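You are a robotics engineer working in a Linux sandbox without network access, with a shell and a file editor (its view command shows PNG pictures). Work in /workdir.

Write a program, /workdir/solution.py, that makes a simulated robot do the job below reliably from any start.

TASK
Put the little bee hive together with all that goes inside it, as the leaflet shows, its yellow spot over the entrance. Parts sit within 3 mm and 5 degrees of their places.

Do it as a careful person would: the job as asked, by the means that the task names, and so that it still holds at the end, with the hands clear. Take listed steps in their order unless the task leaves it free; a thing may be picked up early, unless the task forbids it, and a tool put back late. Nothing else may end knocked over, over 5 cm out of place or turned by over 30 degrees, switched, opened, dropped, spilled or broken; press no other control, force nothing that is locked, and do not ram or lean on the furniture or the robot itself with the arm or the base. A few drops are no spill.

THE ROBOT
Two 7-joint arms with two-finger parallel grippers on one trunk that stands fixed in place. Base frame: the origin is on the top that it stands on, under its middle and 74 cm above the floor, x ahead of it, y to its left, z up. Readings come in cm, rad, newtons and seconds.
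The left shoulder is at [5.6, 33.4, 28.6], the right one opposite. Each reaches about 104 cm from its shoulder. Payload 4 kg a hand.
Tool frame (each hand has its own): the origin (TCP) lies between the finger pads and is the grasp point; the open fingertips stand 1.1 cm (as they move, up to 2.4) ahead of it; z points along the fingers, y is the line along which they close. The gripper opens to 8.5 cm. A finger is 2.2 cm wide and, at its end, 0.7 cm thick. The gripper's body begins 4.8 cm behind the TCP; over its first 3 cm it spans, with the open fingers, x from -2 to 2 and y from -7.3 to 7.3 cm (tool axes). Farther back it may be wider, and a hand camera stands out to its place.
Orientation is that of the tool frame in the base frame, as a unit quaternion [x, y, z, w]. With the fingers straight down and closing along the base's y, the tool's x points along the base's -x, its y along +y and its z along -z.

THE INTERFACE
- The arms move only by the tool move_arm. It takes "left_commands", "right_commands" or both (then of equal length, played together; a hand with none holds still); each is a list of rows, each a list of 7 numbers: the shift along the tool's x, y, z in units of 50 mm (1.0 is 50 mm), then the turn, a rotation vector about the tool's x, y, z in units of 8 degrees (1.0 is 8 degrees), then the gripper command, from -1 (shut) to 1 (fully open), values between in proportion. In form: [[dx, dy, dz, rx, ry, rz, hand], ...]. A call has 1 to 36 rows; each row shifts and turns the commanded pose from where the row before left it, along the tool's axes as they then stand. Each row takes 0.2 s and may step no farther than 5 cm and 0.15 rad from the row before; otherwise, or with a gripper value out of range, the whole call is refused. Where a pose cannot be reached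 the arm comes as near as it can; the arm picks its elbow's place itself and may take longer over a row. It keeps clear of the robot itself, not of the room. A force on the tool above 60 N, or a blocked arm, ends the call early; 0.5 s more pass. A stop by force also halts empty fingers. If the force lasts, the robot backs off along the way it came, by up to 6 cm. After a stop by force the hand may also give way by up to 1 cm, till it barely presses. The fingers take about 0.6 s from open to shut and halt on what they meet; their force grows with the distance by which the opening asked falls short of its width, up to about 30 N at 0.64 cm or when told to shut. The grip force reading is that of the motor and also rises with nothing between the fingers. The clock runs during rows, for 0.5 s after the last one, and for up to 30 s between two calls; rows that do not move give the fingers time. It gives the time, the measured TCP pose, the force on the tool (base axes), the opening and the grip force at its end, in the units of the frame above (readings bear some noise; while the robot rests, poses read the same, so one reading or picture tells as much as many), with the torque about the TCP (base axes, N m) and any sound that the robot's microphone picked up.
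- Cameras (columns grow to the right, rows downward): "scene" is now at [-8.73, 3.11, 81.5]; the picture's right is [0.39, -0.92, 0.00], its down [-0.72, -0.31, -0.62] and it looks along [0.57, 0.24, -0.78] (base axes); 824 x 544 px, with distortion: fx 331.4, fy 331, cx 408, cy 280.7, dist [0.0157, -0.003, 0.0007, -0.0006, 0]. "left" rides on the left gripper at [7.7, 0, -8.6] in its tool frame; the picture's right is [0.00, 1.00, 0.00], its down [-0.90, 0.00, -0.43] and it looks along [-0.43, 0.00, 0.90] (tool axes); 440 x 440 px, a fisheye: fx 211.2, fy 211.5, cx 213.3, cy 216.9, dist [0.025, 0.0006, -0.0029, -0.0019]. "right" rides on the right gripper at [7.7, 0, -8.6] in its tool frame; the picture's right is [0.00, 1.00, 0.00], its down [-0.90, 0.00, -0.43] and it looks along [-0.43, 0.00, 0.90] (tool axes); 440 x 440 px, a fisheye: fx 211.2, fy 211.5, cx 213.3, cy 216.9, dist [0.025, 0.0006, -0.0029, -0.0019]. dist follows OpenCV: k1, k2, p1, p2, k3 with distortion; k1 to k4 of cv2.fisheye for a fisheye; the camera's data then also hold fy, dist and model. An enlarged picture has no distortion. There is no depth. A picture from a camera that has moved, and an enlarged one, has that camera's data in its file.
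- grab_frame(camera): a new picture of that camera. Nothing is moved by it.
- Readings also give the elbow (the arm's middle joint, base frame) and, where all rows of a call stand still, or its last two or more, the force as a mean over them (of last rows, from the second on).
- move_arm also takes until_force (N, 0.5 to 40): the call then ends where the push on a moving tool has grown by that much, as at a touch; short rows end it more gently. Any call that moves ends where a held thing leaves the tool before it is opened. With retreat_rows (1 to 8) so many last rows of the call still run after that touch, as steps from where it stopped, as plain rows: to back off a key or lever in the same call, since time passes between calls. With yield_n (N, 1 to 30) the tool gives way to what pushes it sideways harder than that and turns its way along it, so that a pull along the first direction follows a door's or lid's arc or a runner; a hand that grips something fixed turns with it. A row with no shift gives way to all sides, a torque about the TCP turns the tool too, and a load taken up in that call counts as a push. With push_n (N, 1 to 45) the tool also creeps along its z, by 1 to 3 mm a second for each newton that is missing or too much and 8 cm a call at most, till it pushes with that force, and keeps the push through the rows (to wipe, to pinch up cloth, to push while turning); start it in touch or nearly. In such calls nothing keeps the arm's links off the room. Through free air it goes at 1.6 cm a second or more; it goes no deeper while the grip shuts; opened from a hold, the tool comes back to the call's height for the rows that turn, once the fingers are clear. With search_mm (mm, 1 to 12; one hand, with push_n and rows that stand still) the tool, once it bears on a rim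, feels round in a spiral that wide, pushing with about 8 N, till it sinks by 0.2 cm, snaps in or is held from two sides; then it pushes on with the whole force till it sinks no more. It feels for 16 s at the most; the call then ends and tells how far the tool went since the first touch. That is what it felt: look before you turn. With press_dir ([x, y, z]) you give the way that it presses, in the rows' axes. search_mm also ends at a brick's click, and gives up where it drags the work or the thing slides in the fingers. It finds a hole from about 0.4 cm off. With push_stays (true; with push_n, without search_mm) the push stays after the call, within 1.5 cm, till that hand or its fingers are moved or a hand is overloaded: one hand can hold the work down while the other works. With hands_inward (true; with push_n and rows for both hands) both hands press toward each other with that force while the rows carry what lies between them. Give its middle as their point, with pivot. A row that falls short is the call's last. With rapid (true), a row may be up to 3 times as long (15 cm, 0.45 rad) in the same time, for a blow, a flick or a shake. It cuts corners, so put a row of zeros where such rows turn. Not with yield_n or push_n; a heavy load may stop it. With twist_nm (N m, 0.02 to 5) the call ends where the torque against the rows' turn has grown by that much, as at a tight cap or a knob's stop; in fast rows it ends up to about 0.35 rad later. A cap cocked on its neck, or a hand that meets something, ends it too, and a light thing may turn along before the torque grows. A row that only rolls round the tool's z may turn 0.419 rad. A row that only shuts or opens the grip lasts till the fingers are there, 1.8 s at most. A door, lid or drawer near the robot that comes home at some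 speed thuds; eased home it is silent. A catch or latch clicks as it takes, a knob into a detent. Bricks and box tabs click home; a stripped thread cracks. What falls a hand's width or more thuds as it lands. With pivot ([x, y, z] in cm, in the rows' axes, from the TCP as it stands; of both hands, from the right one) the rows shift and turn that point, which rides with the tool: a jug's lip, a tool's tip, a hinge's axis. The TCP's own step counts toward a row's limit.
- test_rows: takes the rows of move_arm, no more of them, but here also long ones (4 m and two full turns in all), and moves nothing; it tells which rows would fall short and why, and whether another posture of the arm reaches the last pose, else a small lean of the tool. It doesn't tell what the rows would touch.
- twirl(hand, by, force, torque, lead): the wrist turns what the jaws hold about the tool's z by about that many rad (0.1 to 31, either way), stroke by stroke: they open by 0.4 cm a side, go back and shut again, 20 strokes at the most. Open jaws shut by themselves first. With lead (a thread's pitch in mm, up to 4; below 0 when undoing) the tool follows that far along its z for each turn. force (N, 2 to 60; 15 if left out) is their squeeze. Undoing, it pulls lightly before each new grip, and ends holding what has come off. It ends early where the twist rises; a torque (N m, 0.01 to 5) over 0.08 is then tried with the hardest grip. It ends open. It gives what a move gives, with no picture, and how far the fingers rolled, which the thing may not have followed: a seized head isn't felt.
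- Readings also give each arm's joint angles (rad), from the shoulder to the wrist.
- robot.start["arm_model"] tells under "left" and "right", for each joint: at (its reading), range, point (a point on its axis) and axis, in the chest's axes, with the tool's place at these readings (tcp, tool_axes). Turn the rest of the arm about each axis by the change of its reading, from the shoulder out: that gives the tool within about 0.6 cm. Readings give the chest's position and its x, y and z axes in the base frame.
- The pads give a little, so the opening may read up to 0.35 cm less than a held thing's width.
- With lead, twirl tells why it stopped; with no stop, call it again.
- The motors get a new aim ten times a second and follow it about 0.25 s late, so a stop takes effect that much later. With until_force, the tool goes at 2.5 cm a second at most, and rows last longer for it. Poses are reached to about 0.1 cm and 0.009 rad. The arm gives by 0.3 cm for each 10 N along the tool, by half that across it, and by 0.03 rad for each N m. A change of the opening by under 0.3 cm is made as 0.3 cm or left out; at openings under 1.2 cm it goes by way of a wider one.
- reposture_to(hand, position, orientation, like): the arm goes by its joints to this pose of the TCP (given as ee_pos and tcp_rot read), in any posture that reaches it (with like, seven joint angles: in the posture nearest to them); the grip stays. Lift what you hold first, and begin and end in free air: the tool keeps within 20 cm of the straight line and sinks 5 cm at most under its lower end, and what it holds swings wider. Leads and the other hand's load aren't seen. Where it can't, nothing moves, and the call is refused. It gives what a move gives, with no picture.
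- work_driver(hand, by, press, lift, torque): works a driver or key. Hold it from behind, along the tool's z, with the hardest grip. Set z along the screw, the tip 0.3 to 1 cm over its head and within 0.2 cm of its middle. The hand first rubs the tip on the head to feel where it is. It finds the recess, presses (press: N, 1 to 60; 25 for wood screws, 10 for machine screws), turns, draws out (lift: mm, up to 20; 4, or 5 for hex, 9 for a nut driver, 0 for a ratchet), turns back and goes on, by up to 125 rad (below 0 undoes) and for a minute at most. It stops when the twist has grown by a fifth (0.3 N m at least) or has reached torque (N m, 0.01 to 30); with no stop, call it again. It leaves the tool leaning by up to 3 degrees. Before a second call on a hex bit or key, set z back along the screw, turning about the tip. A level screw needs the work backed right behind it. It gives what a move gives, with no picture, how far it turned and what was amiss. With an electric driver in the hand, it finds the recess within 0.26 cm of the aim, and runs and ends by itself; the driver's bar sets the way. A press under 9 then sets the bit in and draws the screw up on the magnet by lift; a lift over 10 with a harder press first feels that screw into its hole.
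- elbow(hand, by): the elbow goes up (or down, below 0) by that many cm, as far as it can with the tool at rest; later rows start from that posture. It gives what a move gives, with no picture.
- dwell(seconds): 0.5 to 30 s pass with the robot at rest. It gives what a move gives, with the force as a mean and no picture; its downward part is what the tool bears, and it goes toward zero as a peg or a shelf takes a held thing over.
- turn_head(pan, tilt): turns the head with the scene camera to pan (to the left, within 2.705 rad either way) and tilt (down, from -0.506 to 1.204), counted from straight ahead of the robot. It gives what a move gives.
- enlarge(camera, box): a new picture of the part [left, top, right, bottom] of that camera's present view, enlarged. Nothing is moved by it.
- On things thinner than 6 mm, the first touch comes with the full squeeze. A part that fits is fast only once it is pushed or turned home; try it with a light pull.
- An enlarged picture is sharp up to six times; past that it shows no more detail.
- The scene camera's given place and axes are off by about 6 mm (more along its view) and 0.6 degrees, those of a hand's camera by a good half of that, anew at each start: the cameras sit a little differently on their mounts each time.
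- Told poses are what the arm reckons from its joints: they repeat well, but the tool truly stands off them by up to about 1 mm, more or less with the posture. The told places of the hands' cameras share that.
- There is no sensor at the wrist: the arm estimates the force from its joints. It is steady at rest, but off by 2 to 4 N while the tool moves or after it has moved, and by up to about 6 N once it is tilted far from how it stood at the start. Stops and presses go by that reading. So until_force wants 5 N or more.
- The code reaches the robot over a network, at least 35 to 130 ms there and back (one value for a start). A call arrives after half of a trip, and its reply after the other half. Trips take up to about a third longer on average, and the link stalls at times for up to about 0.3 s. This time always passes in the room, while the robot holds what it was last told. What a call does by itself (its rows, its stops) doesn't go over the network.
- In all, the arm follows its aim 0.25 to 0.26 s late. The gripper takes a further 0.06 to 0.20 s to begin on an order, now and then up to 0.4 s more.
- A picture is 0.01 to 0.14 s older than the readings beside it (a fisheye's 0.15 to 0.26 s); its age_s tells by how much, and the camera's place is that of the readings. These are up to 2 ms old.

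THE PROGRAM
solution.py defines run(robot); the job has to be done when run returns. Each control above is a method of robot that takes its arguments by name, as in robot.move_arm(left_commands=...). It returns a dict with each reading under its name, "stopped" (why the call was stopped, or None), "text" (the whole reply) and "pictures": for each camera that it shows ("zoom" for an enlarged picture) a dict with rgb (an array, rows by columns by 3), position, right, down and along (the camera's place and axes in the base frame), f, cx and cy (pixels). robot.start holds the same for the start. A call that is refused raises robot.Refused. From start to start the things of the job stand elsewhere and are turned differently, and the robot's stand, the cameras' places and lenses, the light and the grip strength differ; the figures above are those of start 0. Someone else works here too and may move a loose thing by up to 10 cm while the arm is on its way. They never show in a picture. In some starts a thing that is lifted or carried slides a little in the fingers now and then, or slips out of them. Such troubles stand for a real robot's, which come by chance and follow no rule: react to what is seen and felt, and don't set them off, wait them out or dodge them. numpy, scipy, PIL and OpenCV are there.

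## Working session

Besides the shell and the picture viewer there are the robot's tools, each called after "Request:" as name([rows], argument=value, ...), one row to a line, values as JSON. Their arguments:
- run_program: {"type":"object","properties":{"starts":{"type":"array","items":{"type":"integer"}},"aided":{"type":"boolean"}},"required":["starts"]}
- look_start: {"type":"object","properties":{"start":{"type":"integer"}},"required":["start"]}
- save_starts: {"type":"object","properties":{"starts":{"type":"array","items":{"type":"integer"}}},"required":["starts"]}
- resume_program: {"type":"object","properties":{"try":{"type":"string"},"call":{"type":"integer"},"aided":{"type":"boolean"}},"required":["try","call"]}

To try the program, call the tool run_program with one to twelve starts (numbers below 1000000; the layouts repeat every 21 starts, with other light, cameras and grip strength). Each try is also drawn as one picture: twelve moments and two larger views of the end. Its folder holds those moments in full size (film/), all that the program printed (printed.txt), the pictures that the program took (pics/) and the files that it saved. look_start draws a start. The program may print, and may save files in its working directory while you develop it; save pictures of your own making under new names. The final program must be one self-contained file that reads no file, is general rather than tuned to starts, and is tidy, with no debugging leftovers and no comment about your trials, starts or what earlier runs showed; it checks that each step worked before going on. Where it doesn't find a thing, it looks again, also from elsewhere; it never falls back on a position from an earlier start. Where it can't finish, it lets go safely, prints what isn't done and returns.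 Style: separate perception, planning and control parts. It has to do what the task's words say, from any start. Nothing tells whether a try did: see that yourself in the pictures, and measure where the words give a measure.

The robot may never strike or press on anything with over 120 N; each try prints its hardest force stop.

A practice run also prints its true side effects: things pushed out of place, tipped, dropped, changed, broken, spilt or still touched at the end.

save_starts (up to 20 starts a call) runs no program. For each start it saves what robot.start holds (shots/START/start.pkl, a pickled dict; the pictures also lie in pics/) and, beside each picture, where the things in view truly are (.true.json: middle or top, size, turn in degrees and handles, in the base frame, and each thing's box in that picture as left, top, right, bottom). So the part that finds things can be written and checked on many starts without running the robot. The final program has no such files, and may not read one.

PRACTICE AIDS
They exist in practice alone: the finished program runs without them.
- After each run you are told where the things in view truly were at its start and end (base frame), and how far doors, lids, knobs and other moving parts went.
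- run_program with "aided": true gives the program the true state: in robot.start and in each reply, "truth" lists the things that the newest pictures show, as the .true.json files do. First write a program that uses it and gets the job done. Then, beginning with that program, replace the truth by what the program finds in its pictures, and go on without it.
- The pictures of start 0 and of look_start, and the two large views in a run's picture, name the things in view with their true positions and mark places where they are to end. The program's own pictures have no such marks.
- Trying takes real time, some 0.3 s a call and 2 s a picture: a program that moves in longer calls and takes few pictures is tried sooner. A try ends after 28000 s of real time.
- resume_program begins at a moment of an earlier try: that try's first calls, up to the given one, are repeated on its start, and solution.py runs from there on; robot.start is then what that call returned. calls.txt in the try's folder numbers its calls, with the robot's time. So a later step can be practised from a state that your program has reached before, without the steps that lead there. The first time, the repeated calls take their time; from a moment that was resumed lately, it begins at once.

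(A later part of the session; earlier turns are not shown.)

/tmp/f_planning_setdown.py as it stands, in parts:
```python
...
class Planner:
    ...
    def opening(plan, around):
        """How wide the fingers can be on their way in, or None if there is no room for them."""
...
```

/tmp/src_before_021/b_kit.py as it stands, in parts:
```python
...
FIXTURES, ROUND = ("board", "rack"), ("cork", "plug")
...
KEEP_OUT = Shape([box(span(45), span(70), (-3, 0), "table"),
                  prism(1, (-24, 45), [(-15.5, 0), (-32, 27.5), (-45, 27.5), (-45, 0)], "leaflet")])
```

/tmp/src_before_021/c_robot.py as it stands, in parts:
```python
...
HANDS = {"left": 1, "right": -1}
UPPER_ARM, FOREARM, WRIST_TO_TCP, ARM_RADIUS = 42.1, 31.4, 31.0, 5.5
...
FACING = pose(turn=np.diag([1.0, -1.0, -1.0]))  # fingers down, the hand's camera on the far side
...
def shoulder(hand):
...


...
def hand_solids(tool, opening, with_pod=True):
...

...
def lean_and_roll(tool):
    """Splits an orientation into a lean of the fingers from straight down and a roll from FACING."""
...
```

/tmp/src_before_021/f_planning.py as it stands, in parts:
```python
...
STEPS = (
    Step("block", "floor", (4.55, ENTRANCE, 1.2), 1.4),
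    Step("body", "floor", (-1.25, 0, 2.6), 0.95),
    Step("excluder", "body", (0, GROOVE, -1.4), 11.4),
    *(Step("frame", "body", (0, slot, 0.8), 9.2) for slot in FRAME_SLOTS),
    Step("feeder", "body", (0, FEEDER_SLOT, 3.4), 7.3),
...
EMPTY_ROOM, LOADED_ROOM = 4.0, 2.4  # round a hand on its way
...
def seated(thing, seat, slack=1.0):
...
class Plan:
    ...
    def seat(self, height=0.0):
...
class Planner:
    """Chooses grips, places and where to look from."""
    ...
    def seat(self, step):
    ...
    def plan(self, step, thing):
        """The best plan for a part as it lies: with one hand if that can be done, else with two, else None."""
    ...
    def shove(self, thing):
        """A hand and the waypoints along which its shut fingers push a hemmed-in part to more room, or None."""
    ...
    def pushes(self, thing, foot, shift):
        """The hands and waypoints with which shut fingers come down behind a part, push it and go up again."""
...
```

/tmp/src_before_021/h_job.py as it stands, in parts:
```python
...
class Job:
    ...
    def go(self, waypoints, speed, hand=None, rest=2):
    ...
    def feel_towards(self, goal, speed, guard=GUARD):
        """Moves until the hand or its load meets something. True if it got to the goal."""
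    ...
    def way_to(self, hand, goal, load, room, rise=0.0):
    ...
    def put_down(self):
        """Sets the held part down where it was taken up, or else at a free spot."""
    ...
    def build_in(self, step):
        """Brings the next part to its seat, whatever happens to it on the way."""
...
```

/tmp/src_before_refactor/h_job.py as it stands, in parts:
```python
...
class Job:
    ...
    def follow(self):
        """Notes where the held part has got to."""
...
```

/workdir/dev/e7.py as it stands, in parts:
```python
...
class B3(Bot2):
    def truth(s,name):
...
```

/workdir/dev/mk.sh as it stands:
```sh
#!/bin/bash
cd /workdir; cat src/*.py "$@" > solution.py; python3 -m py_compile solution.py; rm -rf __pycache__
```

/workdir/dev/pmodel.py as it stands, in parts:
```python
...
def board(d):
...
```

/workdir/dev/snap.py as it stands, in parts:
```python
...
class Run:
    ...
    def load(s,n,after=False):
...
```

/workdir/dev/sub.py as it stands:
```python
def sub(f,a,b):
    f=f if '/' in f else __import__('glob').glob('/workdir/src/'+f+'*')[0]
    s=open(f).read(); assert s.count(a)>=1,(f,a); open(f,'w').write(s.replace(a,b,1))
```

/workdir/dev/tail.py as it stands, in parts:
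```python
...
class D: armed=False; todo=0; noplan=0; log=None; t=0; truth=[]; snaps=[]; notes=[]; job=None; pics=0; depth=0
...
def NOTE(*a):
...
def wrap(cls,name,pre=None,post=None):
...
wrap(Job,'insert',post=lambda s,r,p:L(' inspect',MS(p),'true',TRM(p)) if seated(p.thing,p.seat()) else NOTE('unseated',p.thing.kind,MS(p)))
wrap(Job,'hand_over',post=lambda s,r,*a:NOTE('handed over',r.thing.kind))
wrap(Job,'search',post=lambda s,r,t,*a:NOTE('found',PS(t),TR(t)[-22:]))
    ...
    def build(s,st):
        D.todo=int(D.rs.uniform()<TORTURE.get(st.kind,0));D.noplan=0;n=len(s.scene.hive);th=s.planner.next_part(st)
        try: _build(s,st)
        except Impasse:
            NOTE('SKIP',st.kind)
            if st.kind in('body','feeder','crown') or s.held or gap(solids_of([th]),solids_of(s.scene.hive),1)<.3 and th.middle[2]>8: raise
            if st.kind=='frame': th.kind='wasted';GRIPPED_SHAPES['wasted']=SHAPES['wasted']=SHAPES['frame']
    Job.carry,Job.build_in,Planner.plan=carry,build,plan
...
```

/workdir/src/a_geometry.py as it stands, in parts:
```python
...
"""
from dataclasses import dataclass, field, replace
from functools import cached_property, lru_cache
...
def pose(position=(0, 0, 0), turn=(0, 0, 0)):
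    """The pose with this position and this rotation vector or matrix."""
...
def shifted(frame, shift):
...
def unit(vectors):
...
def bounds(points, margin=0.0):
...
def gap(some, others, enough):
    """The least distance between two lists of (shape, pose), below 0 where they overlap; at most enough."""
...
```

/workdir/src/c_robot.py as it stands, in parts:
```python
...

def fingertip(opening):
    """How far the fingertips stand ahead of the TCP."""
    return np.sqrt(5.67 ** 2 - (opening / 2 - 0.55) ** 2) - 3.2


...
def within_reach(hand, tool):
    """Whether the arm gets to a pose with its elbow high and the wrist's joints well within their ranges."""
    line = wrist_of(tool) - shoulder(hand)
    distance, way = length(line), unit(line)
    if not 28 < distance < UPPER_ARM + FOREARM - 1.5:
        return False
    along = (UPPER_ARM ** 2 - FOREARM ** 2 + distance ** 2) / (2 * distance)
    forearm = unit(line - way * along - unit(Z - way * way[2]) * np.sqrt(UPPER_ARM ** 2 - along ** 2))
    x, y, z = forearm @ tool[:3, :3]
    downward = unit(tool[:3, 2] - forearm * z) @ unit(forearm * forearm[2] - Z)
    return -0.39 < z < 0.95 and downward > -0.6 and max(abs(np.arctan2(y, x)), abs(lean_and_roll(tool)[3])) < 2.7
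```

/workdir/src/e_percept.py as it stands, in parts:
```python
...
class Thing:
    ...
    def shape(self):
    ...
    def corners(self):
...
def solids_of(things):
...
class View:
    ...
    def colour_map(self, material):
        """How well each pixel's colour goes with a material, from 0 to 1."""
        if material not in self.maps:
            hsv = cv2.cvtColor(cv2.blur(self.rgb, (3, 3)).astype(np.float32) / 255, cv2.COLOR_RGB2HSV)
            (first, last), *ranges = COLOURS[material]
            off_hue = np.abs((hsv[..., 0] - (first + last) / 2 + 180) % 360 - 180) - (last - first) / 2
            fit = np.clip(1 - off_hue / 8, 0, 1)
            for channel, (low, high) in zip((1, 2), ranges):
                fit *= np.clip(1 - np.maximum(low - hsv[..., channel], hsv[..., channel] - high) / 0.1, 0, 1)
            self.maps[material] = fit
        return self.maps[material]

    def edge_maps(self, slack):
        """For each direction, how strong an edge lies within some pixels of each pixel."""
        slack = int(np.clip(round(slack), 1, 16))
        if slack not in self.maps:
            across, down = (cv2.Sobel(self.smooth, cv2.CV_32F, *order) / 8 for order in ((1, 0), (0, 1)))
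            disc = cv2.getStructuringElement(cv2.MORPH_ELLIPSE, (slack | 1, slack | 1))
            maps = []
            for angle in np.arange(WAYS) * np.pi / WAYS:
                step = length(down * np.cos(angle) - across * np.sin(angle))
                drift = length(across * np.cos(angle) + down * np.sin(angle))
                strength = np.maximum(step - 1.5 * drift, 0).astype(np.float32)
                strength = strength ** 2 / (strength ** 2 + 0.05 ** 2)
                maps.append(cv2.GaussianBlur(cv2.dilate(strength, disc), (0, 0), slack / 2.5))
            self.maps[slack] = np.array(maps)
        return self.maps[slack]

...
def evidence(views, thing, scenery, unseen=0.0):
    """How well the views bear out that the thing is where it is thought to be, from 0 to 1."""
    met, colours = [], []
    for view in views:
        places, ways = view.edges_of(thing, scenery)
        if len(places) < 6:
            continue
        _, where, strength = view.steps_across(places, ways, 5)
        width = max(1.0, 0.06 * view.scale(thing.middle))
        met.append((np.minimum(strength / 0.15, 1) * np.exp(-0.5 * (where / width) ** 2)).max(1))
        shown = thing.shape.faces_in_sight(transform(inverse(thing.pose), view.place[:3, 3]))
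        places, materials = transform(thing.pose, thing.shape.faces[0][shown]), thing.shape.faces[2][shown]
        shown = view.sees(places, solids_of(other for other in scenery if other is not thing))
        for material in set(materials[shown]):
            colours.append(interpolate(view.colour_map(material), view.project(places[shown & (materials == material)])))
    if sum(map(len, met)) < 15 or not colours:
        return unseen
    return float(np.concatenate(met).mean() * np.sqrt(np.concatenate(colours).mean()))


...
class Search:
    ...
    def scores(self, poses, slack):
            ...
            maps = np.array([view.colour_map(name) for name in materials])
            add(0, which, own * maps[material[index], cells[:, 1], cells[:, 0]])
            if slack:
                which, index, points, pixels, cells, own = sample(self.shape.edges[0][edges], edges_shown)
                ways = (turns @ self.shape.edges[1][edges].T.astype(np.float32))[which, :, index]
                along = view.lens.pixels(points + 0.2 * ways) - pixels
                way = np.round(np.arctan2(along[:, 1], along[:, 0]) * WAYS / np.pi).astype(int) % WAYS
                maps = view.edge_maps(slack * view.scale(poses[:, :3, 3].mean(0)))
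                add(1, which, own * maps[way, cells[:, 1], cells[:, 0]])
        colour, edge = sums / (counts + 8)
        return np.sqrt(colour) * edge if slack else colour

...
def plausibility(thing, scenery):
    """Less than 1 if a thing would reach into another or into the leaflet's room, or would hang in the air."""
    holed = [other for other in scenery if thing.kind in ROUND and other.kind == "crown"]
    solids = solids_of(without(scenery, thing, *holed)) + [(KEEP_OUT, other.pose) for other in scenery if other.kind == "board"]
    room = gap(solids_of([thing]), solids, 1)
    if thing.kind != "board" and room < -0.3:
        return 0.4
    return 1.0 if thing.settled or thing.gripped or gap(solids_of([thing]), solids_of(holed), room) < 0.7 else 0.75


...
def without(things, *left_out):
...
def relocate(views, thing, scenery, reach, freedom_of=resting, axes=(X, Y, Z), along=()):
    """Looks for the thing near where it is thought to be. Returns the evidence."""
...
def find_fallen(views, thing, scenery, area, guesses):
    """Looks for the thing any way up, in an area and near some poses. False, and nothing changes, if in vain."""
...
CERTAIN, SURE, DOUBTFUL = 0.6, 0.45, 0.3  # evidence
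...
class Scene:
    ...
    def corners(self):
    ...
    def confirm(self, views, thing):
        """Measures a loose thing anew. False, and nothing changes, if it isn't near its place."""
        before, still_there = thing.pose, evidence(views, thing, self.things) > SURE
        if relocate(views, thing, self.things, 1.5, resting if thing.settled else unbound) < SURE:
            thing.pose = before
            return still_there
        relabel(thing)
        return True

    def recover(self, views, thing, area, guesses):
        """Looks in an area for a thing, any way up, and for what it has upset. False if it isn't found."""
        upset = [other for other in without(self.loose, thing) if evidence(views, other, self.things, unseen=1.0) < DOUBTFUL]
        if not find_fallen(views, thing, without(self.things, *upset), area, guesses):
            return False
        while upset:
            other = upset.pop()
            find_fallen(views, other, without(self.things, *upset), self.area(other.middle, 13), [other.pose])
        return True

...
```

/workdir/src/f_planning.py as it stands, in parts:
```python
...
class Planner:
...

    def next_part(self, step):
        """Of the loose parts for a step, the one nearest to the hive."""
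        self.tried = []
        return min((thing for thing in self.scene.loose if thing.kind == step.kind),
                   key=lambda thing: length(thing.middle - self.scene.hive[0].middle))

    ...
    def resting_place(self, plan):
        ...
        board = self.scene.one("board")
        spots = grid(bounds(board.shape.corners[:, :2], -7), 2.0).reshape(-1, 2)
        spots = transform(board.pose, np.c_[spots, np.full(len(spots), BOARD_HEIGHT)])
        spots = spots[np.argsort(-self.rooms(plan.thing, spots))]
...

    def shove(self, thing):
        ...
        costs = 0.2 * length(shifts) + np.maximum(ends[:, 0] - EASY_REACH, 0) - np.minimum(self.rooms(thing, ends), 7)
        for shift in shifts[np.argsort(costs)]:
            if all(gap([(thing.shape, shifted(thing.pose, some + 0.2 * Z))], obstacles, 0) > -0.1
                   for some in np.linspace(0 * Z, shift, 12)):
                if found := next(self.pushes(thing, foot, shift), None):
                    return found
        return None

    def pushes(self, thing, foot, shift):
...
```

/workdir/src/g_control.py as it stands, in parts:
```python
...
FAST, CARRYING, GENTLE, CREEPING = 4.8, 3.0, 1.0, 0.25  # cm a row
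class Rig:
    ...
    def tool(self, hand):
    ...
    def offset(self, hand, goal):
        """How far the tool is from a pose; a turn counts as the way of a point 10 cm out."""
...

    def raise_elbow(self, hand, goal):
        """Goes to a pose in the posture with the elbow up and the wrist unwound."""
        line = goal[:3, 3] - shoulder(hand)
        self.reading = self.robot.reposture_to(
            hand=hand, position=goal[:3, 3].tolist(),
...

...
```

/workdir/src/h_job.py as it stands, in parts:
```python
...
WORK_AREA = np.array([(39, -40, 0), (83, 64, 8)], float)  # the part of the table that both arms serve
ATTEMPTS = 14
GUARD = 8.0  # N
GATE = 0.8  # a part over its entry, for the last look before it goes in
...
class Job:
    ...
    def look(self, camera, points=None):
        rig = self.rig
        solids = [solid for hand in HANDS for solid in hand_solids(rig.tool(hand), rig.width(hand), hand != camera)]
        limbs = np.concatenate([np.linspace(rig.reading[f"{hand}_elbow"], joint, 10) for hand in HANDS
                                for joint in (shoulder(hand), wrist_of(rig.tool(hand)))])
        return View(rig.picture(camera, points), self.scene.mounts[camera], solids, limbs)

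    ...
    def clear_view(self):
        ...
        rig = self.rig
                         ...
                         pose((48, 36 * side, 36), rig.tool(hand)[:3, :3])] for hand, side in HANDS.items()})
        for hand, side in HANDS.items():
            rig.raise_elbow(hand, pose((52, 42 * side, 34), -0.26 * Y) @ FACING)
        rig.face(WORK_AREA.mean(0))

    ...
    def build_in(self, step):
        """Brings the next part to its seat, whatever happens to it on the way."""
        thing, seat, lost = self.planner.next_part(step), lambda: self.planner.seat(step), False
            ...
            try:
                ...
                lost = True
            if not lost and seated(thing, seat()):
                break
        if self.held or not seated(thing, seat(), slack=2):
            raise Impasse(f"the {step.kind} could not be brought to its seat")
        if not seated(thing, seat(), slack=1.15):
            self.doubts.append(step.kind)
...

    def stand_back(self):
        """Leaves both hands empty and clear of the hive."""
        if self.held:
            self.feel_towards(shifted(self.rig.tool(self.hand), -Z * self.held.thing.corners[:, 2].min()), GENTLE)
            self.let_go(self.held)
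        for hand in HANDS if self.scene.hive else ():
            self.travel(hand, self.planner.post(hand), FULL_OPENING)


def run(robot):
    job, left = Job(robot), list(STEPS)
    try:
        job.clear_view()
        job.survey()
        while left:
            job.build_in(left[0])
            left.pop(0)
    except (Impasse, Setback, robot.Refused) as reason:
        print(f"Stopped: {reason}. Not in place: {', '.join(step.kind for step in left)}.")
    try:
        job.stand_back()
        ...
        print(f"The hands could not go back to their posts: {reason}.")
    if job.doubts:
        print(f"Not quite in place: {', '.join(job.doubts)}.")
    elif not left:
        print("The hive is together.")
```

```bash
cd /workdir; cat > /tmp/ed2.py <<'EOF'
exec(open('/workdir/dev/sub.py').read())
sub('e','''        before, still_there = thing.pose, evidence(views, thing, self.things) > SURE
        if relocate(views, thing, self.things, 1.5, resting if thing.settled else unbound) < SURE:
            thing.pose = before
            return still_there
''','''        before, as_it_was = thing.pose, evidence(views, thing, self.things)
        if relocate(views, thing, self.things, 1.5, resting if thing.settled else unbound) < max(SURE, as_it_was - 0.06):
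            thing.pose = before
            return as_it_was > SURE
''')
# posture
sub('c','''    forearm = unit(line - way * along - unit(Z - way * way[2]) * np.sqrt(UPPER_ARM ** 2 - along ** 2))
    x, y, z = forearm @ tool[:3, :3]
    downward = unit(tool[:3, 2] - forearm * z) @ unit(forearm * forearm[2] - Z)
    return -0.39 < z < 0.95 and downward > -0.6 and max(abs(np.arctan2(y, x)), abs(lean_and_roll(tool)[3])) < 2.7''',
'''    upper_arm = way * along + unit(Z - way * way[2]) * np.sqrt(UPPER_ARM ** 2 - along ** 2)
    forearm = unit(line - upper_arm)
    x, y, z = forearm @ tool[:3, :3]
    downward = unit(tool[:3, 2] - forearm * z) @ unit(forearm * forearm[2] - Z)
    return upper_arm[:2] @ unit(line[:2]) > 3 and -0.39 < z < 0.95 and downward > -0.6 \\
        and max(abs(np.arctan2(y, x)), abs(lean_and_roll(tool)[3])) < 2.7''')
sub('c','''def fingertip(opening):''','''def parked(hand):
    """A pose high up at the side, where the arm is free to swing."""
    return pose((52, 42 * HANDS[hand], 34), -0.26 * Y) @ FACING


def fingertip(opening):''')
sub('c','''with its elbow high and the wrist's joints well within their ranges''','''with its elbow high and ahead, and its wrist's joints well within range''')
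sub('g','''    def raise_elbow(self, hand, goal):
        """Goes to a pose in the posture with the elbow up and the wrist unwound."""
        line = goal[:3, 3] - shoulder(hand)
''','''    def wound_up(self, hand):
        """Whether the shoulder has turned so far that the arm may no longer follow."""
        turn, lean = self.reading[f"{hand}_joint angles"][:2]
        return abs(turn) > 1.8 or lean < 0

    def park(self, hand):
        """Parks a hand in the posture with the elbow up and the wrist unwound."""
        goal = parked(hand)
        line = goal[:3, 3] - shoulder(hand)
''')
sub('h','''        for hand, side in HANDS.items():
            rig.raise_elbow(hand, pose((52, 42 * side, 34), -0.26 * Y) @ FACING)
''','''        for hand in HANDS:
            rig.park(hand)
''')
sub('h','''        rig = self.rig
        if rig.offset(hand, goal) > 1 or abs(rig.opening[hand] - opening) > 0.3:
            way = self.way_to(hand, goal, lambda tool: hand_solids(tool, opening), EMPTY_ROOM)
''','''        rig, load = self.rig, lambda tool: hand_solids(tool, opening)
        if rig.wound_up(hand):
            self.go(self.way_to(hand, parked(hand), load, EMPTY_ROOM), CARRYING, hand)
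            rig.park(hand)
        if rig.offset(hand, goal) > 1 or abs(rig.opening[hand] - opening) > 0.3:
            way = self.way_to(hand, goal, load, EMPTY_ROOM)
''')
# resting place, stand back
sub('f','''bounds(board.shape.corners[:, :2], -7), 2.0)''','''bounds(board.shape.corners[:, :2], -4 - plan.thing.shape.radius / 2), 2.0)''')
sub('h','''        if self.held:
            self.feel_towards(shifted(self.rig.tool(self.hand), -Z''','''        if self.held:
            with suppress(Setback):
                self.put_down()
        if self.held:
            self.feel_towards(shifted(self.rig.tool(self.hand), -Z''')
sub('a','''from dataclasses import''','''from contextlib import suppress
from dataclasses import''')
# review
sub('e','''        upset = [other for other in without(self.loose, thing) if evidence(views, other, self.things, unseen=1.0) < DOUBTFUL]
        if not find_fallen(views, thing, without(self.things, *upset), area, guesses):
            return False
        while upset:
''','''        least = {other: DOUBTFUL for other in without(self.loose, thing)}
        least.update({other: SURE for other in self.hive if other.kind in ROUND})
        upset = [other for other in least if evidence(views, other, self.things, unseen=1.0) < least[other]]
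        if not find_fallen(views, thing, without(self.things, *upset), area, guesses):
            return False
        self.hive = without(self.hive, *upset)
        while upset:
''')
sub('f','''    def next_part(self, step):''','''    def steps_left(self):
        kinds = [step.kind for step in STEPS]
        built = [thing.kind for thing in self.scene.hive]
        return [step for k, step in enumerate(STEPS) if kinds[:k + 1].count(step.kind) > built.count(step.kind)]

    def next_part(self, step):''')
sub('h','''            if not lost and seated(thing, seat()):
                break
''','''            if not lost and seated(thing, seat()):
                break
            if self.planner.steps_left()[0] is not step:
                return
''')
sub('h','''"""Brings the next part to its seat, whatever happens to it on the way."""''','''"""Brings the next part to its seat, whatever happens to it on the way; gives way if an earlier one has come out."""''')
sub('h','''    job, left = Job(robot), list(STEPS)
''','''    job = Job(robot)
''')
sub('h','''        while left:
            job.build_in(left[0])
            left.pop(0)
    except (Impasse, Setback, robot.Refused) as reason:
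        print(f"Stopped: {reason}. Not in place: {', '.join(step.kind for step in left)}.")
''','''        for _ in range(len(STEPS) + SPARE_ROUNDS):
            if left := job.planner.steps_left():
                job.build_in(left[0])
    except (Impasse, Setback, robot.Refused) as reason:
        print(f"Stopped: {reason}.")
''')
sub('h','''    if job.doubts:
        print(f"Not quite in place: {', '.join(job.doubts)}.")
    elif not left:
        print("The hive is together.")''','''    undone = job.doubts + [step.kind for step in job.planner.steps_left()]
    print(f"Not in place: {', '.join(undone)}." if undone else "The hive is together.")''')
sub('h','''ATTEMPTS = 14
''','''ATTEMPTS, SPARE_ROUNDS = 14, 6
''')
# shove
sub('f','''        for shift in shifts[np.argsort(costs)]:
            if all(gap([(thing.shape, shifted(thing.pose, some + 0.2 * Z))], obstacles, 0) > -0.1
                   for some in np.linspace(0 * Z, shift, 12)):
                if found := next(self.pushes(thing, foot, shift), None):
                    return found
        return None
''','''        room = lambda shift: gap([(thing.shape, shifted(thing.pose, shift + 0.2 * Z))], obstacles, 0)
        free = [shift for shift in shifts[np.argsort(costs)] if min(map(room, np.linspace(0 * Z, shift, 12))) > room(0 * Z) - 0.1]
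        return next((push for height in np.arange(0, np.ptp(thing.corners[:, 2]) / 2, 2) for shift in free
                     for push in self.pushes(thing, foot + Z * height, shift)), None)
''')
EOF
python3 /tmp/ed2.py; cat dev/lint.py | head -30; python3 dev/lint.py; OMP_NUM_THREADS=1 python3 dev/plan1.py | cut -c1-150
cat > /tmp/s2.py <<'EOF'
exec(open('/workdir/dev/snap.py').read().split("if __name__")[0])
R=Run('019_start1100')
sc,V,t,d=R.load(24,True);P=Planner(sc)
for k in range(3):
    t0=time.time();f=P.shove(t);print(f and (f[0],f[1][1][:3,3],f[1][2][:3,3]),time.time()-t0)
    if not f: break
    sh=(f[1][2]-f[1][1])[:3,3];sh=sh-.6*unit(sh);t.pose=shifted(t.pose,sh);pl=P.plan(STEPS[2],t);print(pl and (pl.hand,bool(pl.taker)))
    if pl: break
EOF
OMP_NUM_THREADS=1 python3 /tmp/s2.py
```

```text
import ast,glob,builtins,re,collections
src=''.join(open(f).read() for f in sorted(glob.glob('/workdir/src/*.py')))
t=ast.parse(src)
stores=set();loads=collections.Counter();astore=set();aload=collections.Counter();top=set();meth=set()
for n in ast.walk(t):
    if isinstance(n,ast.Name):
        if isinstance(n.ctx,ast.Load): loads[n.id]+=1
        else: stores.add(n.id)
    elif isinstance(n,(ast.FunctionDef,ast.ClassDef)): stores.add(n.name);meth.add(n.name)
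    elif isinstance(n,ast.arg): stores.add(n.arg)
    elif isinstance(n,ast.alias): stores.add(n.asname or n.name)
    elif isinstance(n,ast.ExceptHandler) and n.name: stores.add(n.name)
    elif isinstance(n,ast.Attribute):
        if isinstance(n.ctx,ast.Load): aload[n.attr]+=1
        else: astore.add(n.attr)
    if isinstance(n,ast.ClassDef):
        for b in n.body:
            if isinstance(b,ast.AnnAssign): astore.add(b.target.id)
print('undefined',[n for n in loads if n not in stores and not hasattr(builtins,n)])
print('unused',[n for n in stores if not loads[n] and not aload[n] and n not in('_','__init__','run','self')])
print('unused attrs',[n for n in astore if not aload[n]])
import numpy as np,cv2
from scipy.spatial.transform import Rotation
known=set(dir(np))|set(dir(np.ndarray))|set(dir(cv2))|set(dir(Rotation))|set(dir(list))|set(dir(dict))|set(dir(str))|set(dir(np.linalg))|set(dir(np.random.default_rng(0)))
print('unknown attrs',[n for n in aload if n not in astore and n not in meth and n not in known])
print('long lines',[i+1 for i,l in enumerate(src.split('\n')) if len(l)>125], 'lines',src.count('\n'))
undefined []
unused []
unused attrs []
unknown attrs ['vertices', 'default_rng', 'equations', 'start', 'move_arm', 'reposture_to', 'turn_head', 'Refused', 'simplices', 'neighbors', 'points', 'enlarge', 'grab_frame']
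long lines [941, 1548] lines 2111
(63, 13, 0)
 block    left  True lean [-15.  -0. -90.] -> [-15.  -0. -90.] at [0.  0.6 2.9] open 3.20 drop 0.0 z [34, 10, 7] [9, 9, 9] wr 71 t 0.5 0.1 
 body     right True lean [  0.  -0. -90.] -> [  0.  -0. -90.] at [-5.8  0.   9.3] open 3.20 drop 0.0 z [34, 17, 16] [17, 17, 16] wr 68 t 0.2 0.1 
 excluder right True lean [  0. -23.   0.] -> [  0. -23.   0.] at [-0.6  0.  12.4] open 2.40 drop 0.0 z [21, 21, 18] [29, 29, 28] wr 69 t 0.2 0.1 
 frame    right True lean [  0. -15.   0.] -> [  0. -15.   0.] at [-0.5  0.  11.1] open 3.40 drop 1.6 z [22, 22, 16] [28, 28, 27] wr 70 t 0.3 0.2 
 frame    right True lean [ 0. -8.  0.] -> [ 0. -8.  0.] at [-0.2  0.  11. ] open 3.40 drop 1.1 z [22, 22, 16] [28, 28, 27] wr 71 t 0.3 0.2 
 frame    right True lean [ 0. -8.  0.] -> [ 0. -8.  0.] at [-0.2  0.  11. ] open 3.40 drop 1.1 z [22, 22, 16] [28, 28, 27] wr 69 t 0.3 0.2 
 frame    right True lean [ 0. -8.  0.] -> [ 0. -8.  0.] at [-0.2  0.  11. ] open 3.40 drop 1.1 z [22, 22, 16] [28, 28, 27] wr 68 t 0.3 0.2 
 feeder   left  True lean [ 0. -0.  0.] -> [ 0. -0.  0.] at [0.  0.  8.2] open 6.20 drop 1.5 z [34, 15, 13] [25, 25, 25] wr 72 t 0.3 0.1 
 fondant  right True lean [  0. -23.   0.] -> [  0. -23.   0.] at [-0.7  0.   7.7] open 5.20 drop 2.2 z [34, 16, 13] [25, 25, 25] wr 69 t 0.3 0.2 
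 crown    left  True lean [  0.  -0. -90.] -> [  0.  -0. -90.] at [-6.1  0.   4.5] open 2.60 drop 0.0 z [34, 13, 10] [21, 21, 21] wr 66 t 0.3 0.2 
 cork     left  True lean [ 0. -8.  0.] -> [ 0. -8.  0.] at [-0.3  0.   3.5] open 4.60 drop 0.0 z [25, 25, 8] [23, 23, 21] wr 70 t 0.7 0.2 
 plug     left  True lean [ 0. -8.  0.] -> [ 0. -8.  0.] at [-0.3  0.   5.3] open 4.20 drop 0.0 z [25, 25, 10] [25, 25, 23] wr 71 t 0.5 0.2 
 roof     left  True lean [  0.  -0. -90.] -> [  0.  -0. -90.] at [0.  0.  7.9] open 3.76 drop 0.0 z [25, 25, 13] [28, 28, 28] wr 63 t 0.3 0.2 
(58, 13, 0)
 block    left  True lean [  0.  -0. -90.] -> [  0.  -0. -90.] at [0.  0.  2.7] open 3.20 drop 0.0 z [34, 10, 7] [9, 9, 9] wr 69 t 0.3 0.1 
 body     right True lean [  0.  -0. -90.] -> [  0.  -0. -90.] at [-5.8  0.   9.3] open 3.20 drop 0.0 z [34, 17, 16] [17, 17, 16] wr 64 t 0.2 0.1 
 excluder right True lean [  0. -15.   0.] -> [  0. -15.   0.] at [-0.4  0.  12.4] open 2.40 drop 0.0 z [21, 21, 18] [29, 29, 28] wr 69 t 0.2 0.1 
 frame    right True lean [ 0. -8.  0.] -> [ 0. -8.  0.] at [-0.2  0.  11. ] open 3.40 drop 1.6 z [22, 22, 16] [28, 28, 27] wr 70 t 0.3 0.2 
 frame    right True lean [ 0. -0.  0.] -> [ 0. -0.  0.] at [ 0.   0.  10.9] open 3.40 drop 1.2 z [22, 22, 16] [28, 28, 27] wr 71 t 0.2 0.2 
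 frame    right True lean [ 0. -0.  0.] -> [ 0. -0.  0.] at [ 0.   0.  10.9] open 3.40 drop 1.2 z [22, 22, 16] [28, 28, 27] wr 69 t 0.2 0.2 
 frame    right True lean [ 0. -0.  0.] -> [ 0. -0.  0.] at [ 0.   0.  10.9] open 3.40 drop 1.2 z [22, 22, 16] [28, 28, 27] wr 68 t 0.3 0.2 
 feeder   left  True lean [ 0. -0.  0.] -> [ 0. -0.  0.] at [0.  0.  8.2] open 6.20 drop 1.5 z [34, 15, 13] [25, 25, 25] wr 67 t 0.3 0.1 
 fondant  right True lean [  0. -15.   0.] -> [  0. -15.   0.] at [-0.5  0.   7.7] open 5.20 drop 2.2 z [34, 16, 13] [25, 25, 25] wr 69 t 0.2 0.2 
 crown    left  True lean [  0.  -0. -90.] -> [  0.  -0. -90.] at [-6.1  0.   4.5] open 2.60 drop 0.0 z [34, 13, 10] [21, 21, 21] wr 61 t 0.3 0.2 
 cork     left  True lean [ 0. -0.  0.] -> [ 0. -0.  0.] at [0.  0.  3.3] open 4.60 drop 0.0 z [24, 24, 8] [23, 23, 21] wr 70 t 0.6 0.2 
 plug     left  True lean [ 0. -0.  0.] -> [ 0. -0.  0.] at [0.  0.  5.1] open 4.20 drop 0.0 z [25, 25, 10] [25, 25, 23] wr 71 t 0.7 0.2 
 roof     left  True lean [  0.  -0. -90.] -> [  0.  -0. -90.] at [0.  0.  7.9] open 3.76 drop 0.0 z [24, 24, 13] [28, 28, 28] wr 59 t 0.2 0.2 
(58, 18, 0)
 block    left  True lean [  0.  -0. -90.] -> [  0.  -0. -90.] at [0.  0.  2.7] open 3.20 drop 0.0 z [34, 10, 7] [9, 9, 9] wr 68 t 0.3 0.1 
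 body     right True lean [  0.  -0. -90.] -> [  0.  -0. -90.] at [-5.8  0.   9.3] open 3.20 drop 0.0 z [34, 17, 16] [17, 17, 16] wr 68 t 0.2 0.1 
 excluder right True lean [  0. -23.   0.] -> [  0. -23.   0.] at [-0.6  0.  12.4] open 2.40 drop 0.0 z [21, 21, 18] [29, 29, 28] wr 70 t 0.2 0.1 
 frame    right True lean [  0. -15.   0.] -> [  0. -15.   0.] at [-0.5  0.  11.1] open 3.40 drop 1.6 z [22, 22, 16] [28, 28, 27] wr 71 t 0.2 0.2 
 frame    right True lean [  0. -15.   0.] -> [  0. -15.   0.] at [-0.5  0.  11.1] open 3.40 drop 1.1 z [22, 22, 16] [28, 28, 27] wr 69 t 0.3 0.2 
 frame    right True lean [ 0. -8.  0.] -> [ 0. -8.  0.] at [-0.2  0.  11. ] open 3.40 drop 1.1 z [22, 22, 16] [28, 28, 27] wr 70 t 0.3 0.2 
 frame    right True lean [ 0. -0.  0.] -> [ 0. -0.  0.] at [ 0.   0.  10.9] open 3.40 drop 1.2 z [22, 22, 16] [28, 28, 27] wr 71 t 0.3 0.2 
 feeder   left  True lean [ 0. -0.  0.] -> [ 0. -0.  0.] at [0.  0.  8.2] open 6.20 drop 1.5 z [34, 15, 13] [25, 25, 25] wr 67 t 0.3 0.1 
 fondant  left  True lean [ 0. -8.  0.] -> [ 0. -8.  0.] at [-0.2  0.   7.6] open 5.20 drop 2.2 z [22, 22, 13] [25, 25, 25] wr 69 t 0.3 0.2 
 crown    left  True lean [  0.  -0. -90.] -> [  0.  -0. -90.] at [-6.1  0.   4.5] open 2.60 drop 0.0 z [22, 22, 10] [21, 21, 21] wr 62 t 0.3 0.2 
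 cork     left  True lean [ 0. -0.  0.] -> [ 0. -0.  0.] at [0.  0.  3.3] open 4.60 drop 0.0 z [24, 24, 8] [23, 23, 21] wr 69 t 0.7 0.2 
 plug     left  True lean [ 0. -0.  0.] -> [ 0. -0.  0.] at [0.  0.  5.1] open 4.20 drop 0.0 z [25, 25, 10] [25, 25, 23] wr 70 t 0.7 0.2 
 roof     left  True lean [  0.  -0. -90.] -> [  0.  -0. -90.] at [0.  0.  7.9] open 3.76 drop 0.0 z [24, 24, 13] [28, 28, 28] wr 57 t 0.2 0.2 
('left', array([73.33, -8.83,  7.45]), array([64.73, -8.83,  7.45])) 1.4822697639465332
('right', False)
```

```bash
cd /workdir; cat > /tmp/ed3.py <<'EOF'
exec(open('/workdir/dev/sub.py').read())
sub('h','''        """Brings the next part to its seat, whatever happens to it on the way; gives way if an earlier one has come out."""
        thing, seat, lost = self.planner.next_part(step), lambda: self.planner.seat(step), False
''','''        """Brings the next part to its seat, whatever happens on the way. Gives way if an earlier one comes out."""
        thing, seat = self.planner.next_part(step), lambda: self.planner.seat(step)
        lost = seated(thing, seat())  # it was in, and has not been seen since it came out
''')
sub('e','''    solids = solids_of(without(scenery, thing, *holed)) + [(KEEP_OUT, other.pose) for other in scenery if other.kind == "board"]
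    room = gap(solids_of([thing]), solids, 1)
''','''    keep_out = [(KEEP_OUT, other.pose) for other in scenery if other.kind == "board"]
    room = gap(solids_of([thing]), solids_of(without(scenery, thing, *holed)) + keep_out, 1)
''')
sub('f','''        free = [shift for shift in shifts[np.argsort(costs)] if min(map(room, np.linspace(0 * Z, shift, 12))) > room(0 * Z) - 0.1]
''','''        least = room(0 * Z) - 0.1
        free = [shift for shift in shifts[np.argsort(costs)] if min(map(room, np.linspace(0 * Z, shift, 12))) > least]
''')
sub('/workdir/dev/tail.py',"""            if st.kind=='frame': th.kind""","""            globals()['STEPS']=tuple(x for x in STEPS if x is not st)
            if st.kind=='frame': th.kind""")
sub('/workdir/dev/tail.py',"""wrap(Job,'hand_over',post""","""wrap(Rig,'park',pre=lambda s,h:D.t>25 and NOTE('park',h,s.reading[h+'_joint angles']))
wrap(Job,'hand_over',post""")
EOF
python3 /tmp/ed3.py; python3 dev/lint.py | tail -1; dev/mk.sh dev/tail.py
```

```text
long lines [] lines 2113
```

Request:
run_program(starts=[12,13,14,15,16,17,18,19], aided=true)

```text
start 12: the simulator could not run this start; take another

start 13: the program ran to its end; ended at 697 s after 395 calls; force stops 0; side effects: none; picture: runs/021_start13/film.png
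truly, at the start (base frame, cm): entrance block middle [69.5, 13.5, 1.6], turned 90.0 degrees; hive body middle [49.5, -9.0, 5.9], turned 90.0 degrees; wax frame middle [66.5, -21.0, 6.0], turned 90.0 degrees; wax frame middle [66.5, -16.0, 6.0], turned 90.0 degrees; wax frame middle [66.5, -11.0, 6.0], turned 90.0 degrees; wax frame middle [66.5, -6.0, 6.0], turned 90.0 degrees; queen excluder middle [66.5, -1.0, 7.0], turned 90.0 degrees; frame feeder middle [67.0, 34.0, 4.7], turned 90.0 degrees; fondant block middle [68.0, 5.5, 4.3], turned 90.0 degrees; crown board middle [67.0, 50.0, 2.8], turned 90.0 degrees; queen cell plug middle [69.5, 22.0, 3.0], turned 90.0 degrees; feed hole cork middle [69.5, 27.2, 2.0], turned 90.0 degrees; hive roof middle [50.0, 47.0, 4.5], turned 90.0 degrees; hive leaflet middle [30.8, 22.1, 13.3], turned 90.0 degrees; hive floor middle [53.3, 18.0, 2.7], turned 90.0 degrees; jar of marmalade middle [9.0, 65.0, 17.0], turned -10.0 degrees
truly, at the end (base frame, cm): hive body middle [52.0, 18.0, 8.5], turned 90.0 degrees; hive roof middle [52.2, 18.1, 16.3], turned 90.0 degrees; hive leaflet middle [30.8, 22.1, 13.3], turned 90.0 degrees; hive floor middle [53.3, 18.0, 2.7], turned 90.0 degrees; hive board middle [58.0, 18.0, 1.8], turned 90.0 degrees
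The hive is together.
t 697 pics 218 cpu 230

start 14: the simulator could not run this start; take another

start 15: the program did not end by itself; ended at 45 s after 16 calls; force stops 0; side effects: none; picture: runs/021_start15/film.png
truly, at the start (base frame, cm): entrance block middle [69.5, 13.5, 1.6], turned 90.0 degrees; hive body middle [49.5, -9.0, 5.9], turned 90.0 degrees; wax frame middle [66.5, -21.0, 6.0], turned 90.0 degrees; wax frame middle [66.5, -16.0, 6.0], turned 90.0 degrees; wax frame middle [66.5, -11.0, 6.0], turned 90.0 degrees; wax frame middle [66.5, -6.0, 6.0], turned 90.0 degrees; queen excluder middle [66.5, -1.0, 7.0], turned 90.0 degrees; frame feeder middle [67.0, 34.0, 4.7], turned 90.0 degrees; fondant block middle [68.0, 5.5, 4.3], turned 90.0 degrees; crown board middle [67.0, 50.0, 2.8], turned 90.0 degrees; queen cell plug middle [69.5, 22.0, 3.0], turned 90.0 degrees; feed hole cork middle [69.5, 27.2, 2.0], turned 90.0 degrees; hive roof middle [50.0, 47.0, 4.5], turned 90.0 degrees; hive leaflet middle [30.0, 21.2, 13.3], turned 91.0 degrees; hive floor middle [53.3, 18.0, 2.7], turned 90.0 degrees; hive board middle [58.0, 18.0, 1.8], turned 90.0 degrees
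truly, at the end (base frame, cm): entrance block middle [69.5, 13.5, 1.6], turned 90.0 degrees; hive body middle [49.5, -9.0, 5.9], turned 90.0 degrees; wax frame middle [66.5, -21.0, 6.0], turned 90.0 degrees; wax frame middle [66.5, -16.0, 6.0], turned 90.0 degrees; wax frame middle [66.5, -11.0, 6.0], turned 90.0 degrees; wax frame middle [66.5, -6.0, 6.0], turned 90.0 degrees; queen excluder middle [66.5, -1.0, 7.0], turned 90.0 degrees; frame feeder middle [67.0, 34.0, 4.7], turned 90.0 degrees; fondant block middle [68.0, 5.5, 4.3], turned 90.0 degrees; crown board middle [67.0, 50.0, 2.8], turned 90.0 degrees; queen cell plug middle [69.5, 22.0, 3.0], turned 90.0 degrees; feed hole cork middle [69.5, 27.2, 2.0], turned 90.0 degrees; hive roof middle [50.0, 47.0, 4.5], turned 90.0 degrees; hive board middle [58.0, 18.0, 1.8], turned 90.0 degrees; hive floor middle [53.3, 18.0, 2.7], turned 90.0 degrees; hive leaflet middle [30.0, 21.2, 13.3], turned 91.0 degrees

start 16: the simulator could not run this start; take another

start 17: the simulator could not run this start; take another

start 18: the simulator could not run this start; take another

start 19: the simulator could not run this start; take another
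```

```bash
cd /workdir; df -h /workdir /tmp | cat; free -m; du -sh runs; ls runs | grep 021; for d in runs/021_*; do echo $d; ls $d | tr '\n' ' '; echo; tail -3 $d/printed.txt; done; tail -5 runs/021_start15/log.txt; ps aux --sort=-%mem | head -5 | cut -c1-160
```

```text
Filesystem      Size  Used Avail Use% Mounted on
/dev/vda        252G  4.9G   77G   6% /
/dev/vda        252G  4.9G   77G   6% /
               total        used        free      shared  buff/cache   available
Mem:            3984         355        3630          13         227        3629
Swap:              0           0           0
3.4G	runs
021_start12
021_start13
021_start14
021_start15
021_start16
021_start17
021_start18
021_start19
runs/021_start12
log.txt pics printed.txt solution.py 
runs/021_start13
calls.txt film film.png log.txt pics printed.txt snaps.pkl solution.py 
The hive is together.
t 697 pics 218 cpu 230

runs/021_start14
log.txt pics printed.txt solution.py 
runs/021_start15
calls.txt film film.png log.txt pics printed.txt solution.py 
runs/021_start16
log.txt pics printed.txt solution.py 
runs/021_start17
log.txt pics printed.txt solution.py 
runs/021_start18
log.txt pics printed.txt solution.py 
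runs/021_start19
log.txt pics printed.txt solution.py 
  23.0   #0 discover 4 cpu 3.6
  44.8   #1 discover 4 cpu 0.0
USER       PID %CPU %MEM    VSZ   RSS TTY      STAT START   TIME COMMAND
root         1  0.3  0.3  66244 14164 ?        S<Ll 05:49   1:53 /process_api --firecracker-init --addr 0.0.0.0:2024 --max-ws-buffer-size 32768 --block-local-co
agent    23127  0.0  0.1   7112  4232 ?        R    14:45   0:00 ps aux --sort=-%mem
agent      446  0.0  0.0   6212  3440 ?        Ss   05:49   0:00 bash /dev/fd/3
```

```bash
cd /workdir; for d in runs/021_*; do echo $d $(ls $d/pics | wc -l) $(stat -c %y $d/solution.py | cut -c12-19) $(stat -c %y $d/log.txt | cut -c12-19); tail -2 $d/log.txt | cut -c1-150; done; dmesg 2>/dev/null | tail -8; nproc
```

```text
runs/021_start12 22 14:08:05 14:10:34
  22.9   #0 discover 4 cpu 4.4
  45.8   #1 discover 4 cpu 0.0
runs/021_start13 442 14:08:08 14:44:02
 687.6   #95 measure True roof [52.17 18.09 16.21] [  0.2  -0.3 179.8] moved [ 0.07  0.1  -0.09] ev 0.88 [0.92, 0.87, 0.88] hive 0.83 true [52.2, 18.1
 687.6  inspect [-0.07 -0.09 -0.09] tilt 0.2 turn 0.1 true [ 0.1   0.1  -0.05]
runs/021_start14 22 14:07:18 14:08:45
  23.1   #0 discover 4 cpu 3.7
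  45.6   #1 discover 4 cpu 0.0
runs/021_start15 22 14:07:19 14:08:43
  23.0   #0 discover 4 cpu 3.6
  44.8   #1 discover 4 cpu 0.0
runs/021_start16 22 14:08:08 14:09:41
  21.0   #0 discover 4 cpu 4.6
  44.8   #1 discover 4 cpu 0.0
runs/021_start17 22 14:07:19 14:08:39
  20.9   #0 discover 4 cpu 3.8
  42.7   #1 discover 4 cpu 0.0
runs/021_start18 22 14:07:17 14:08:44
  20.9   #0 discover 4 cpu 3.7
  43.6   #1 discover 4 cpu 0.0
runs/021_start19 22 14:08:08 14:09:45
  20.7   #0 discover 4 cpu 4.6
  43.5   #1 discover 4 cpu 0.0
2
```

```bash
cd /workdir; cat > /tmp/ed4.py <<'EOF'
exec(open('/workdir/dev/sub.py').read())
sub('e','''how strong an edge lies within some pixels of each pixel."""''','''how strong an edge lies within some pixels of each pixel, from 0 to 255."""''')
sub('e','''self.maps[slack] = np.array(maps)''','''self.maps[slack] = (255 * np.array(maps) + 0.5).astype(np.uint8)''')
sub('e','''own * maps[way, cells[:, 1], cells[:, 0]])
        colour''','''own * maps[way, cells[:, 1], cells[:, 0]] / 255)
        colour''')
EOF
python3 /tmp/ed4.py; sed -i 's/KIT,None/KIT,WORK_AREA[:,:2]/' /tmp/mem.py; OMP_NUM_THREADS=1 python3 /tmp/mem.py
```

```text
import peak MB 93 now 92 cpu 0.6
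load peak MB 98 now 98 cpu 0.6
discover0 peak MB 248 now 218 cpu 4.4
calibrate peak MB 284 now 284 cpu 9.7
discover kit peak MB 472 now 465 cpu 56.0
16
[(26, 64), (27, 29), (25, 27), (25, 26), (25, 27), (27, 29), (26, 28)]
recover peak MB 472 now 400 cpu 77.0
[(17, 22), (18, 23), (15, 19), (17, 52)]
recover peak MB 472 now 400 cpu 117.1
[(21, 27), (21, 27), (21, 27), (20, 59)]
```

```bash
cd /workdir; cat > /tmp/ed5.py <<'EOF'
exec(open('/workdir/dev/sub.py').read())
sub('e','''        slack = int(np.clip(round(slack), 1, 16))
''','''        slack = min((1, 2, 3, 4, 6, 8, 11, 16), key=lambda level: abs(np.log(level / slack)))
''')
sub('e','''self.maps[slack] = (255 * np.array(maps) + 0.5).astype(np.uint8)''','''self.maps[slack] = np.rint(255 * np.array(maps)).astype(np.uint8)''')
sub('e','''goes with a material, from 0 to 1."""''','''goes with a material, from 0 to 255."""''')
sub('e','''self.maps[material] = fit''','''self.maps[material] = np.rint(255 * fit).astype(np.uint8)''')
sub('e','''own * maps[way, cells[:, 1], cells[:, 0]] / 255)
        colour, edge = sums / (counts + 8)''','''own * maps[way, cells[:, 1], cells[:, 0]])
        colour, edge = sums / 255 / (counts + 8)''')
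sub('e','''np.sqrt(np.concatenate(colours).mean()))''','''np.sqrt(np.concatenate(colours).mean() / 255))''')
EOF
python3 /tmp/ed5.py; grep -n "colour_map\|edge_maps" src/*.py; cat >> /tmp/mem.py <<'EOF'
    print(t.middle,truth(d,t)['centre'],evidence(V,t,sc.things))
EOF
OMP_NUM_THREADS=1 python3 /tmp/mem.py; grep -v "^ *[0-9.]* *\(feel\|settle\|stop\)" runs/021_start13/log.txt | grep "!!\|inspect" | cut -c1-150
```

```text
src/e_percept.py:108:    def colour_map(self, material):
src/e_percept.py:120:    def edge_maps(self, slack):
src/e_percept.py:255:            colours.append(interpolate(view.colour_map(material), view.project(places[shown & (materials == material)])))
src/e_percept.py:316:            maps = np.array([view.colour_map(name) for name in materials])
src/e_percept.py:323:                maps = view.edge_maps(slack * view.scale(poses[:, :3, 3].mean(0)))
import peak MB 93 now 93 cpu 0.6
load peak MB 99 now 99 cpu 0.6
discover0 peak MB 241 now 234 cpu 4.3
calibrate peak MB 241 now 241 cpu 9.2
discover kit peak MB 348 now 331 cpu 54.9
16
[(22, 33), (22, 14), (21, 14), (22, 14), (21, 14), (22, 14), (21, 14)]
recover peak MB 348 now 302 cpu 73.0
[(11, 11), (12, 12), (12, 12), (10, 25)]
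[61.64 20.4   3.17] [61.8, 20.2, 3.2] 0.9046738376752194
recover peak MB 348 now 302 cpu 109.6
[(13, 12), (13, 12), (13, 12), (12, 26)]
[ 48.87 -21.17   4.34] [48.9, -21.1, 4.5] 0.653890135525095
 100.2  inspect [-0.05 -0.    0.  ] tilt 2.3 turn 0.4 true [ 0.05 -0.05 -0.03]
 154.0  inspect [ 0.04  0.01 -0.04] tilt 0.0 turn 0.0 true [-0.06 -0.   -0.04]
 204.8  inspect [ 0.05  0.02 -0.02] tilt 0.3 turn 0.1 true [ 0.1  -0.    0.05]
 253.5  inspect [-0.04  0.02 -0.02] tilt 0.1 turn 0.1 true [0.   0.   0.05]
 303.5  inspect [-0.02  0.02 -0.01] tilt 0.1 turn 0.1 true [0.01 0.   0.05]
 352.9  inspect [-0.02  0.04 -0.01] tilt 0.0 turn 0.5 true [0.01 0.   0.05]
 399.9  inspect [-0.05 -0.01 -0.02] tilt 0.1 turn 0.1 true [0.01 0.   0.05]
 455.1  inspect [ 0.05  0.04 -0.02] tilt 0.0 turn 0.0 true [0.1  0.   0.05]
 506.8  inspect [ 0.01 -0.02  0.05] tilt 0.1 turn 0.6 true [-0. -0.  0.]
 551.0  inspect [ 0.05  0.05 -0.07] tilt 0.0 turn 0.1 true [0.11 0.   0.05]
 597.6  inspect [ 0.01  0.04 -0.03] tilt 0.5 turn 0.0 true [-0.01  0.1  -0.  ]
 640.1  inspect [ 0.05  0.01 -0.  ] tilt 0.2 turn 0.0 true [ 0.1   0.05 -0.05]
 687.6  inspect [-0.07 -0.09 -0.09] tilt 0.2 turn 0.1 true [ 0.1   0.1  -0.05]
```

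```bash
cd /workdir; python3 dev/lint.py | tail -1; dev/mk.sh dev/tail.py
```

```text
long lines [] lines 2113
```

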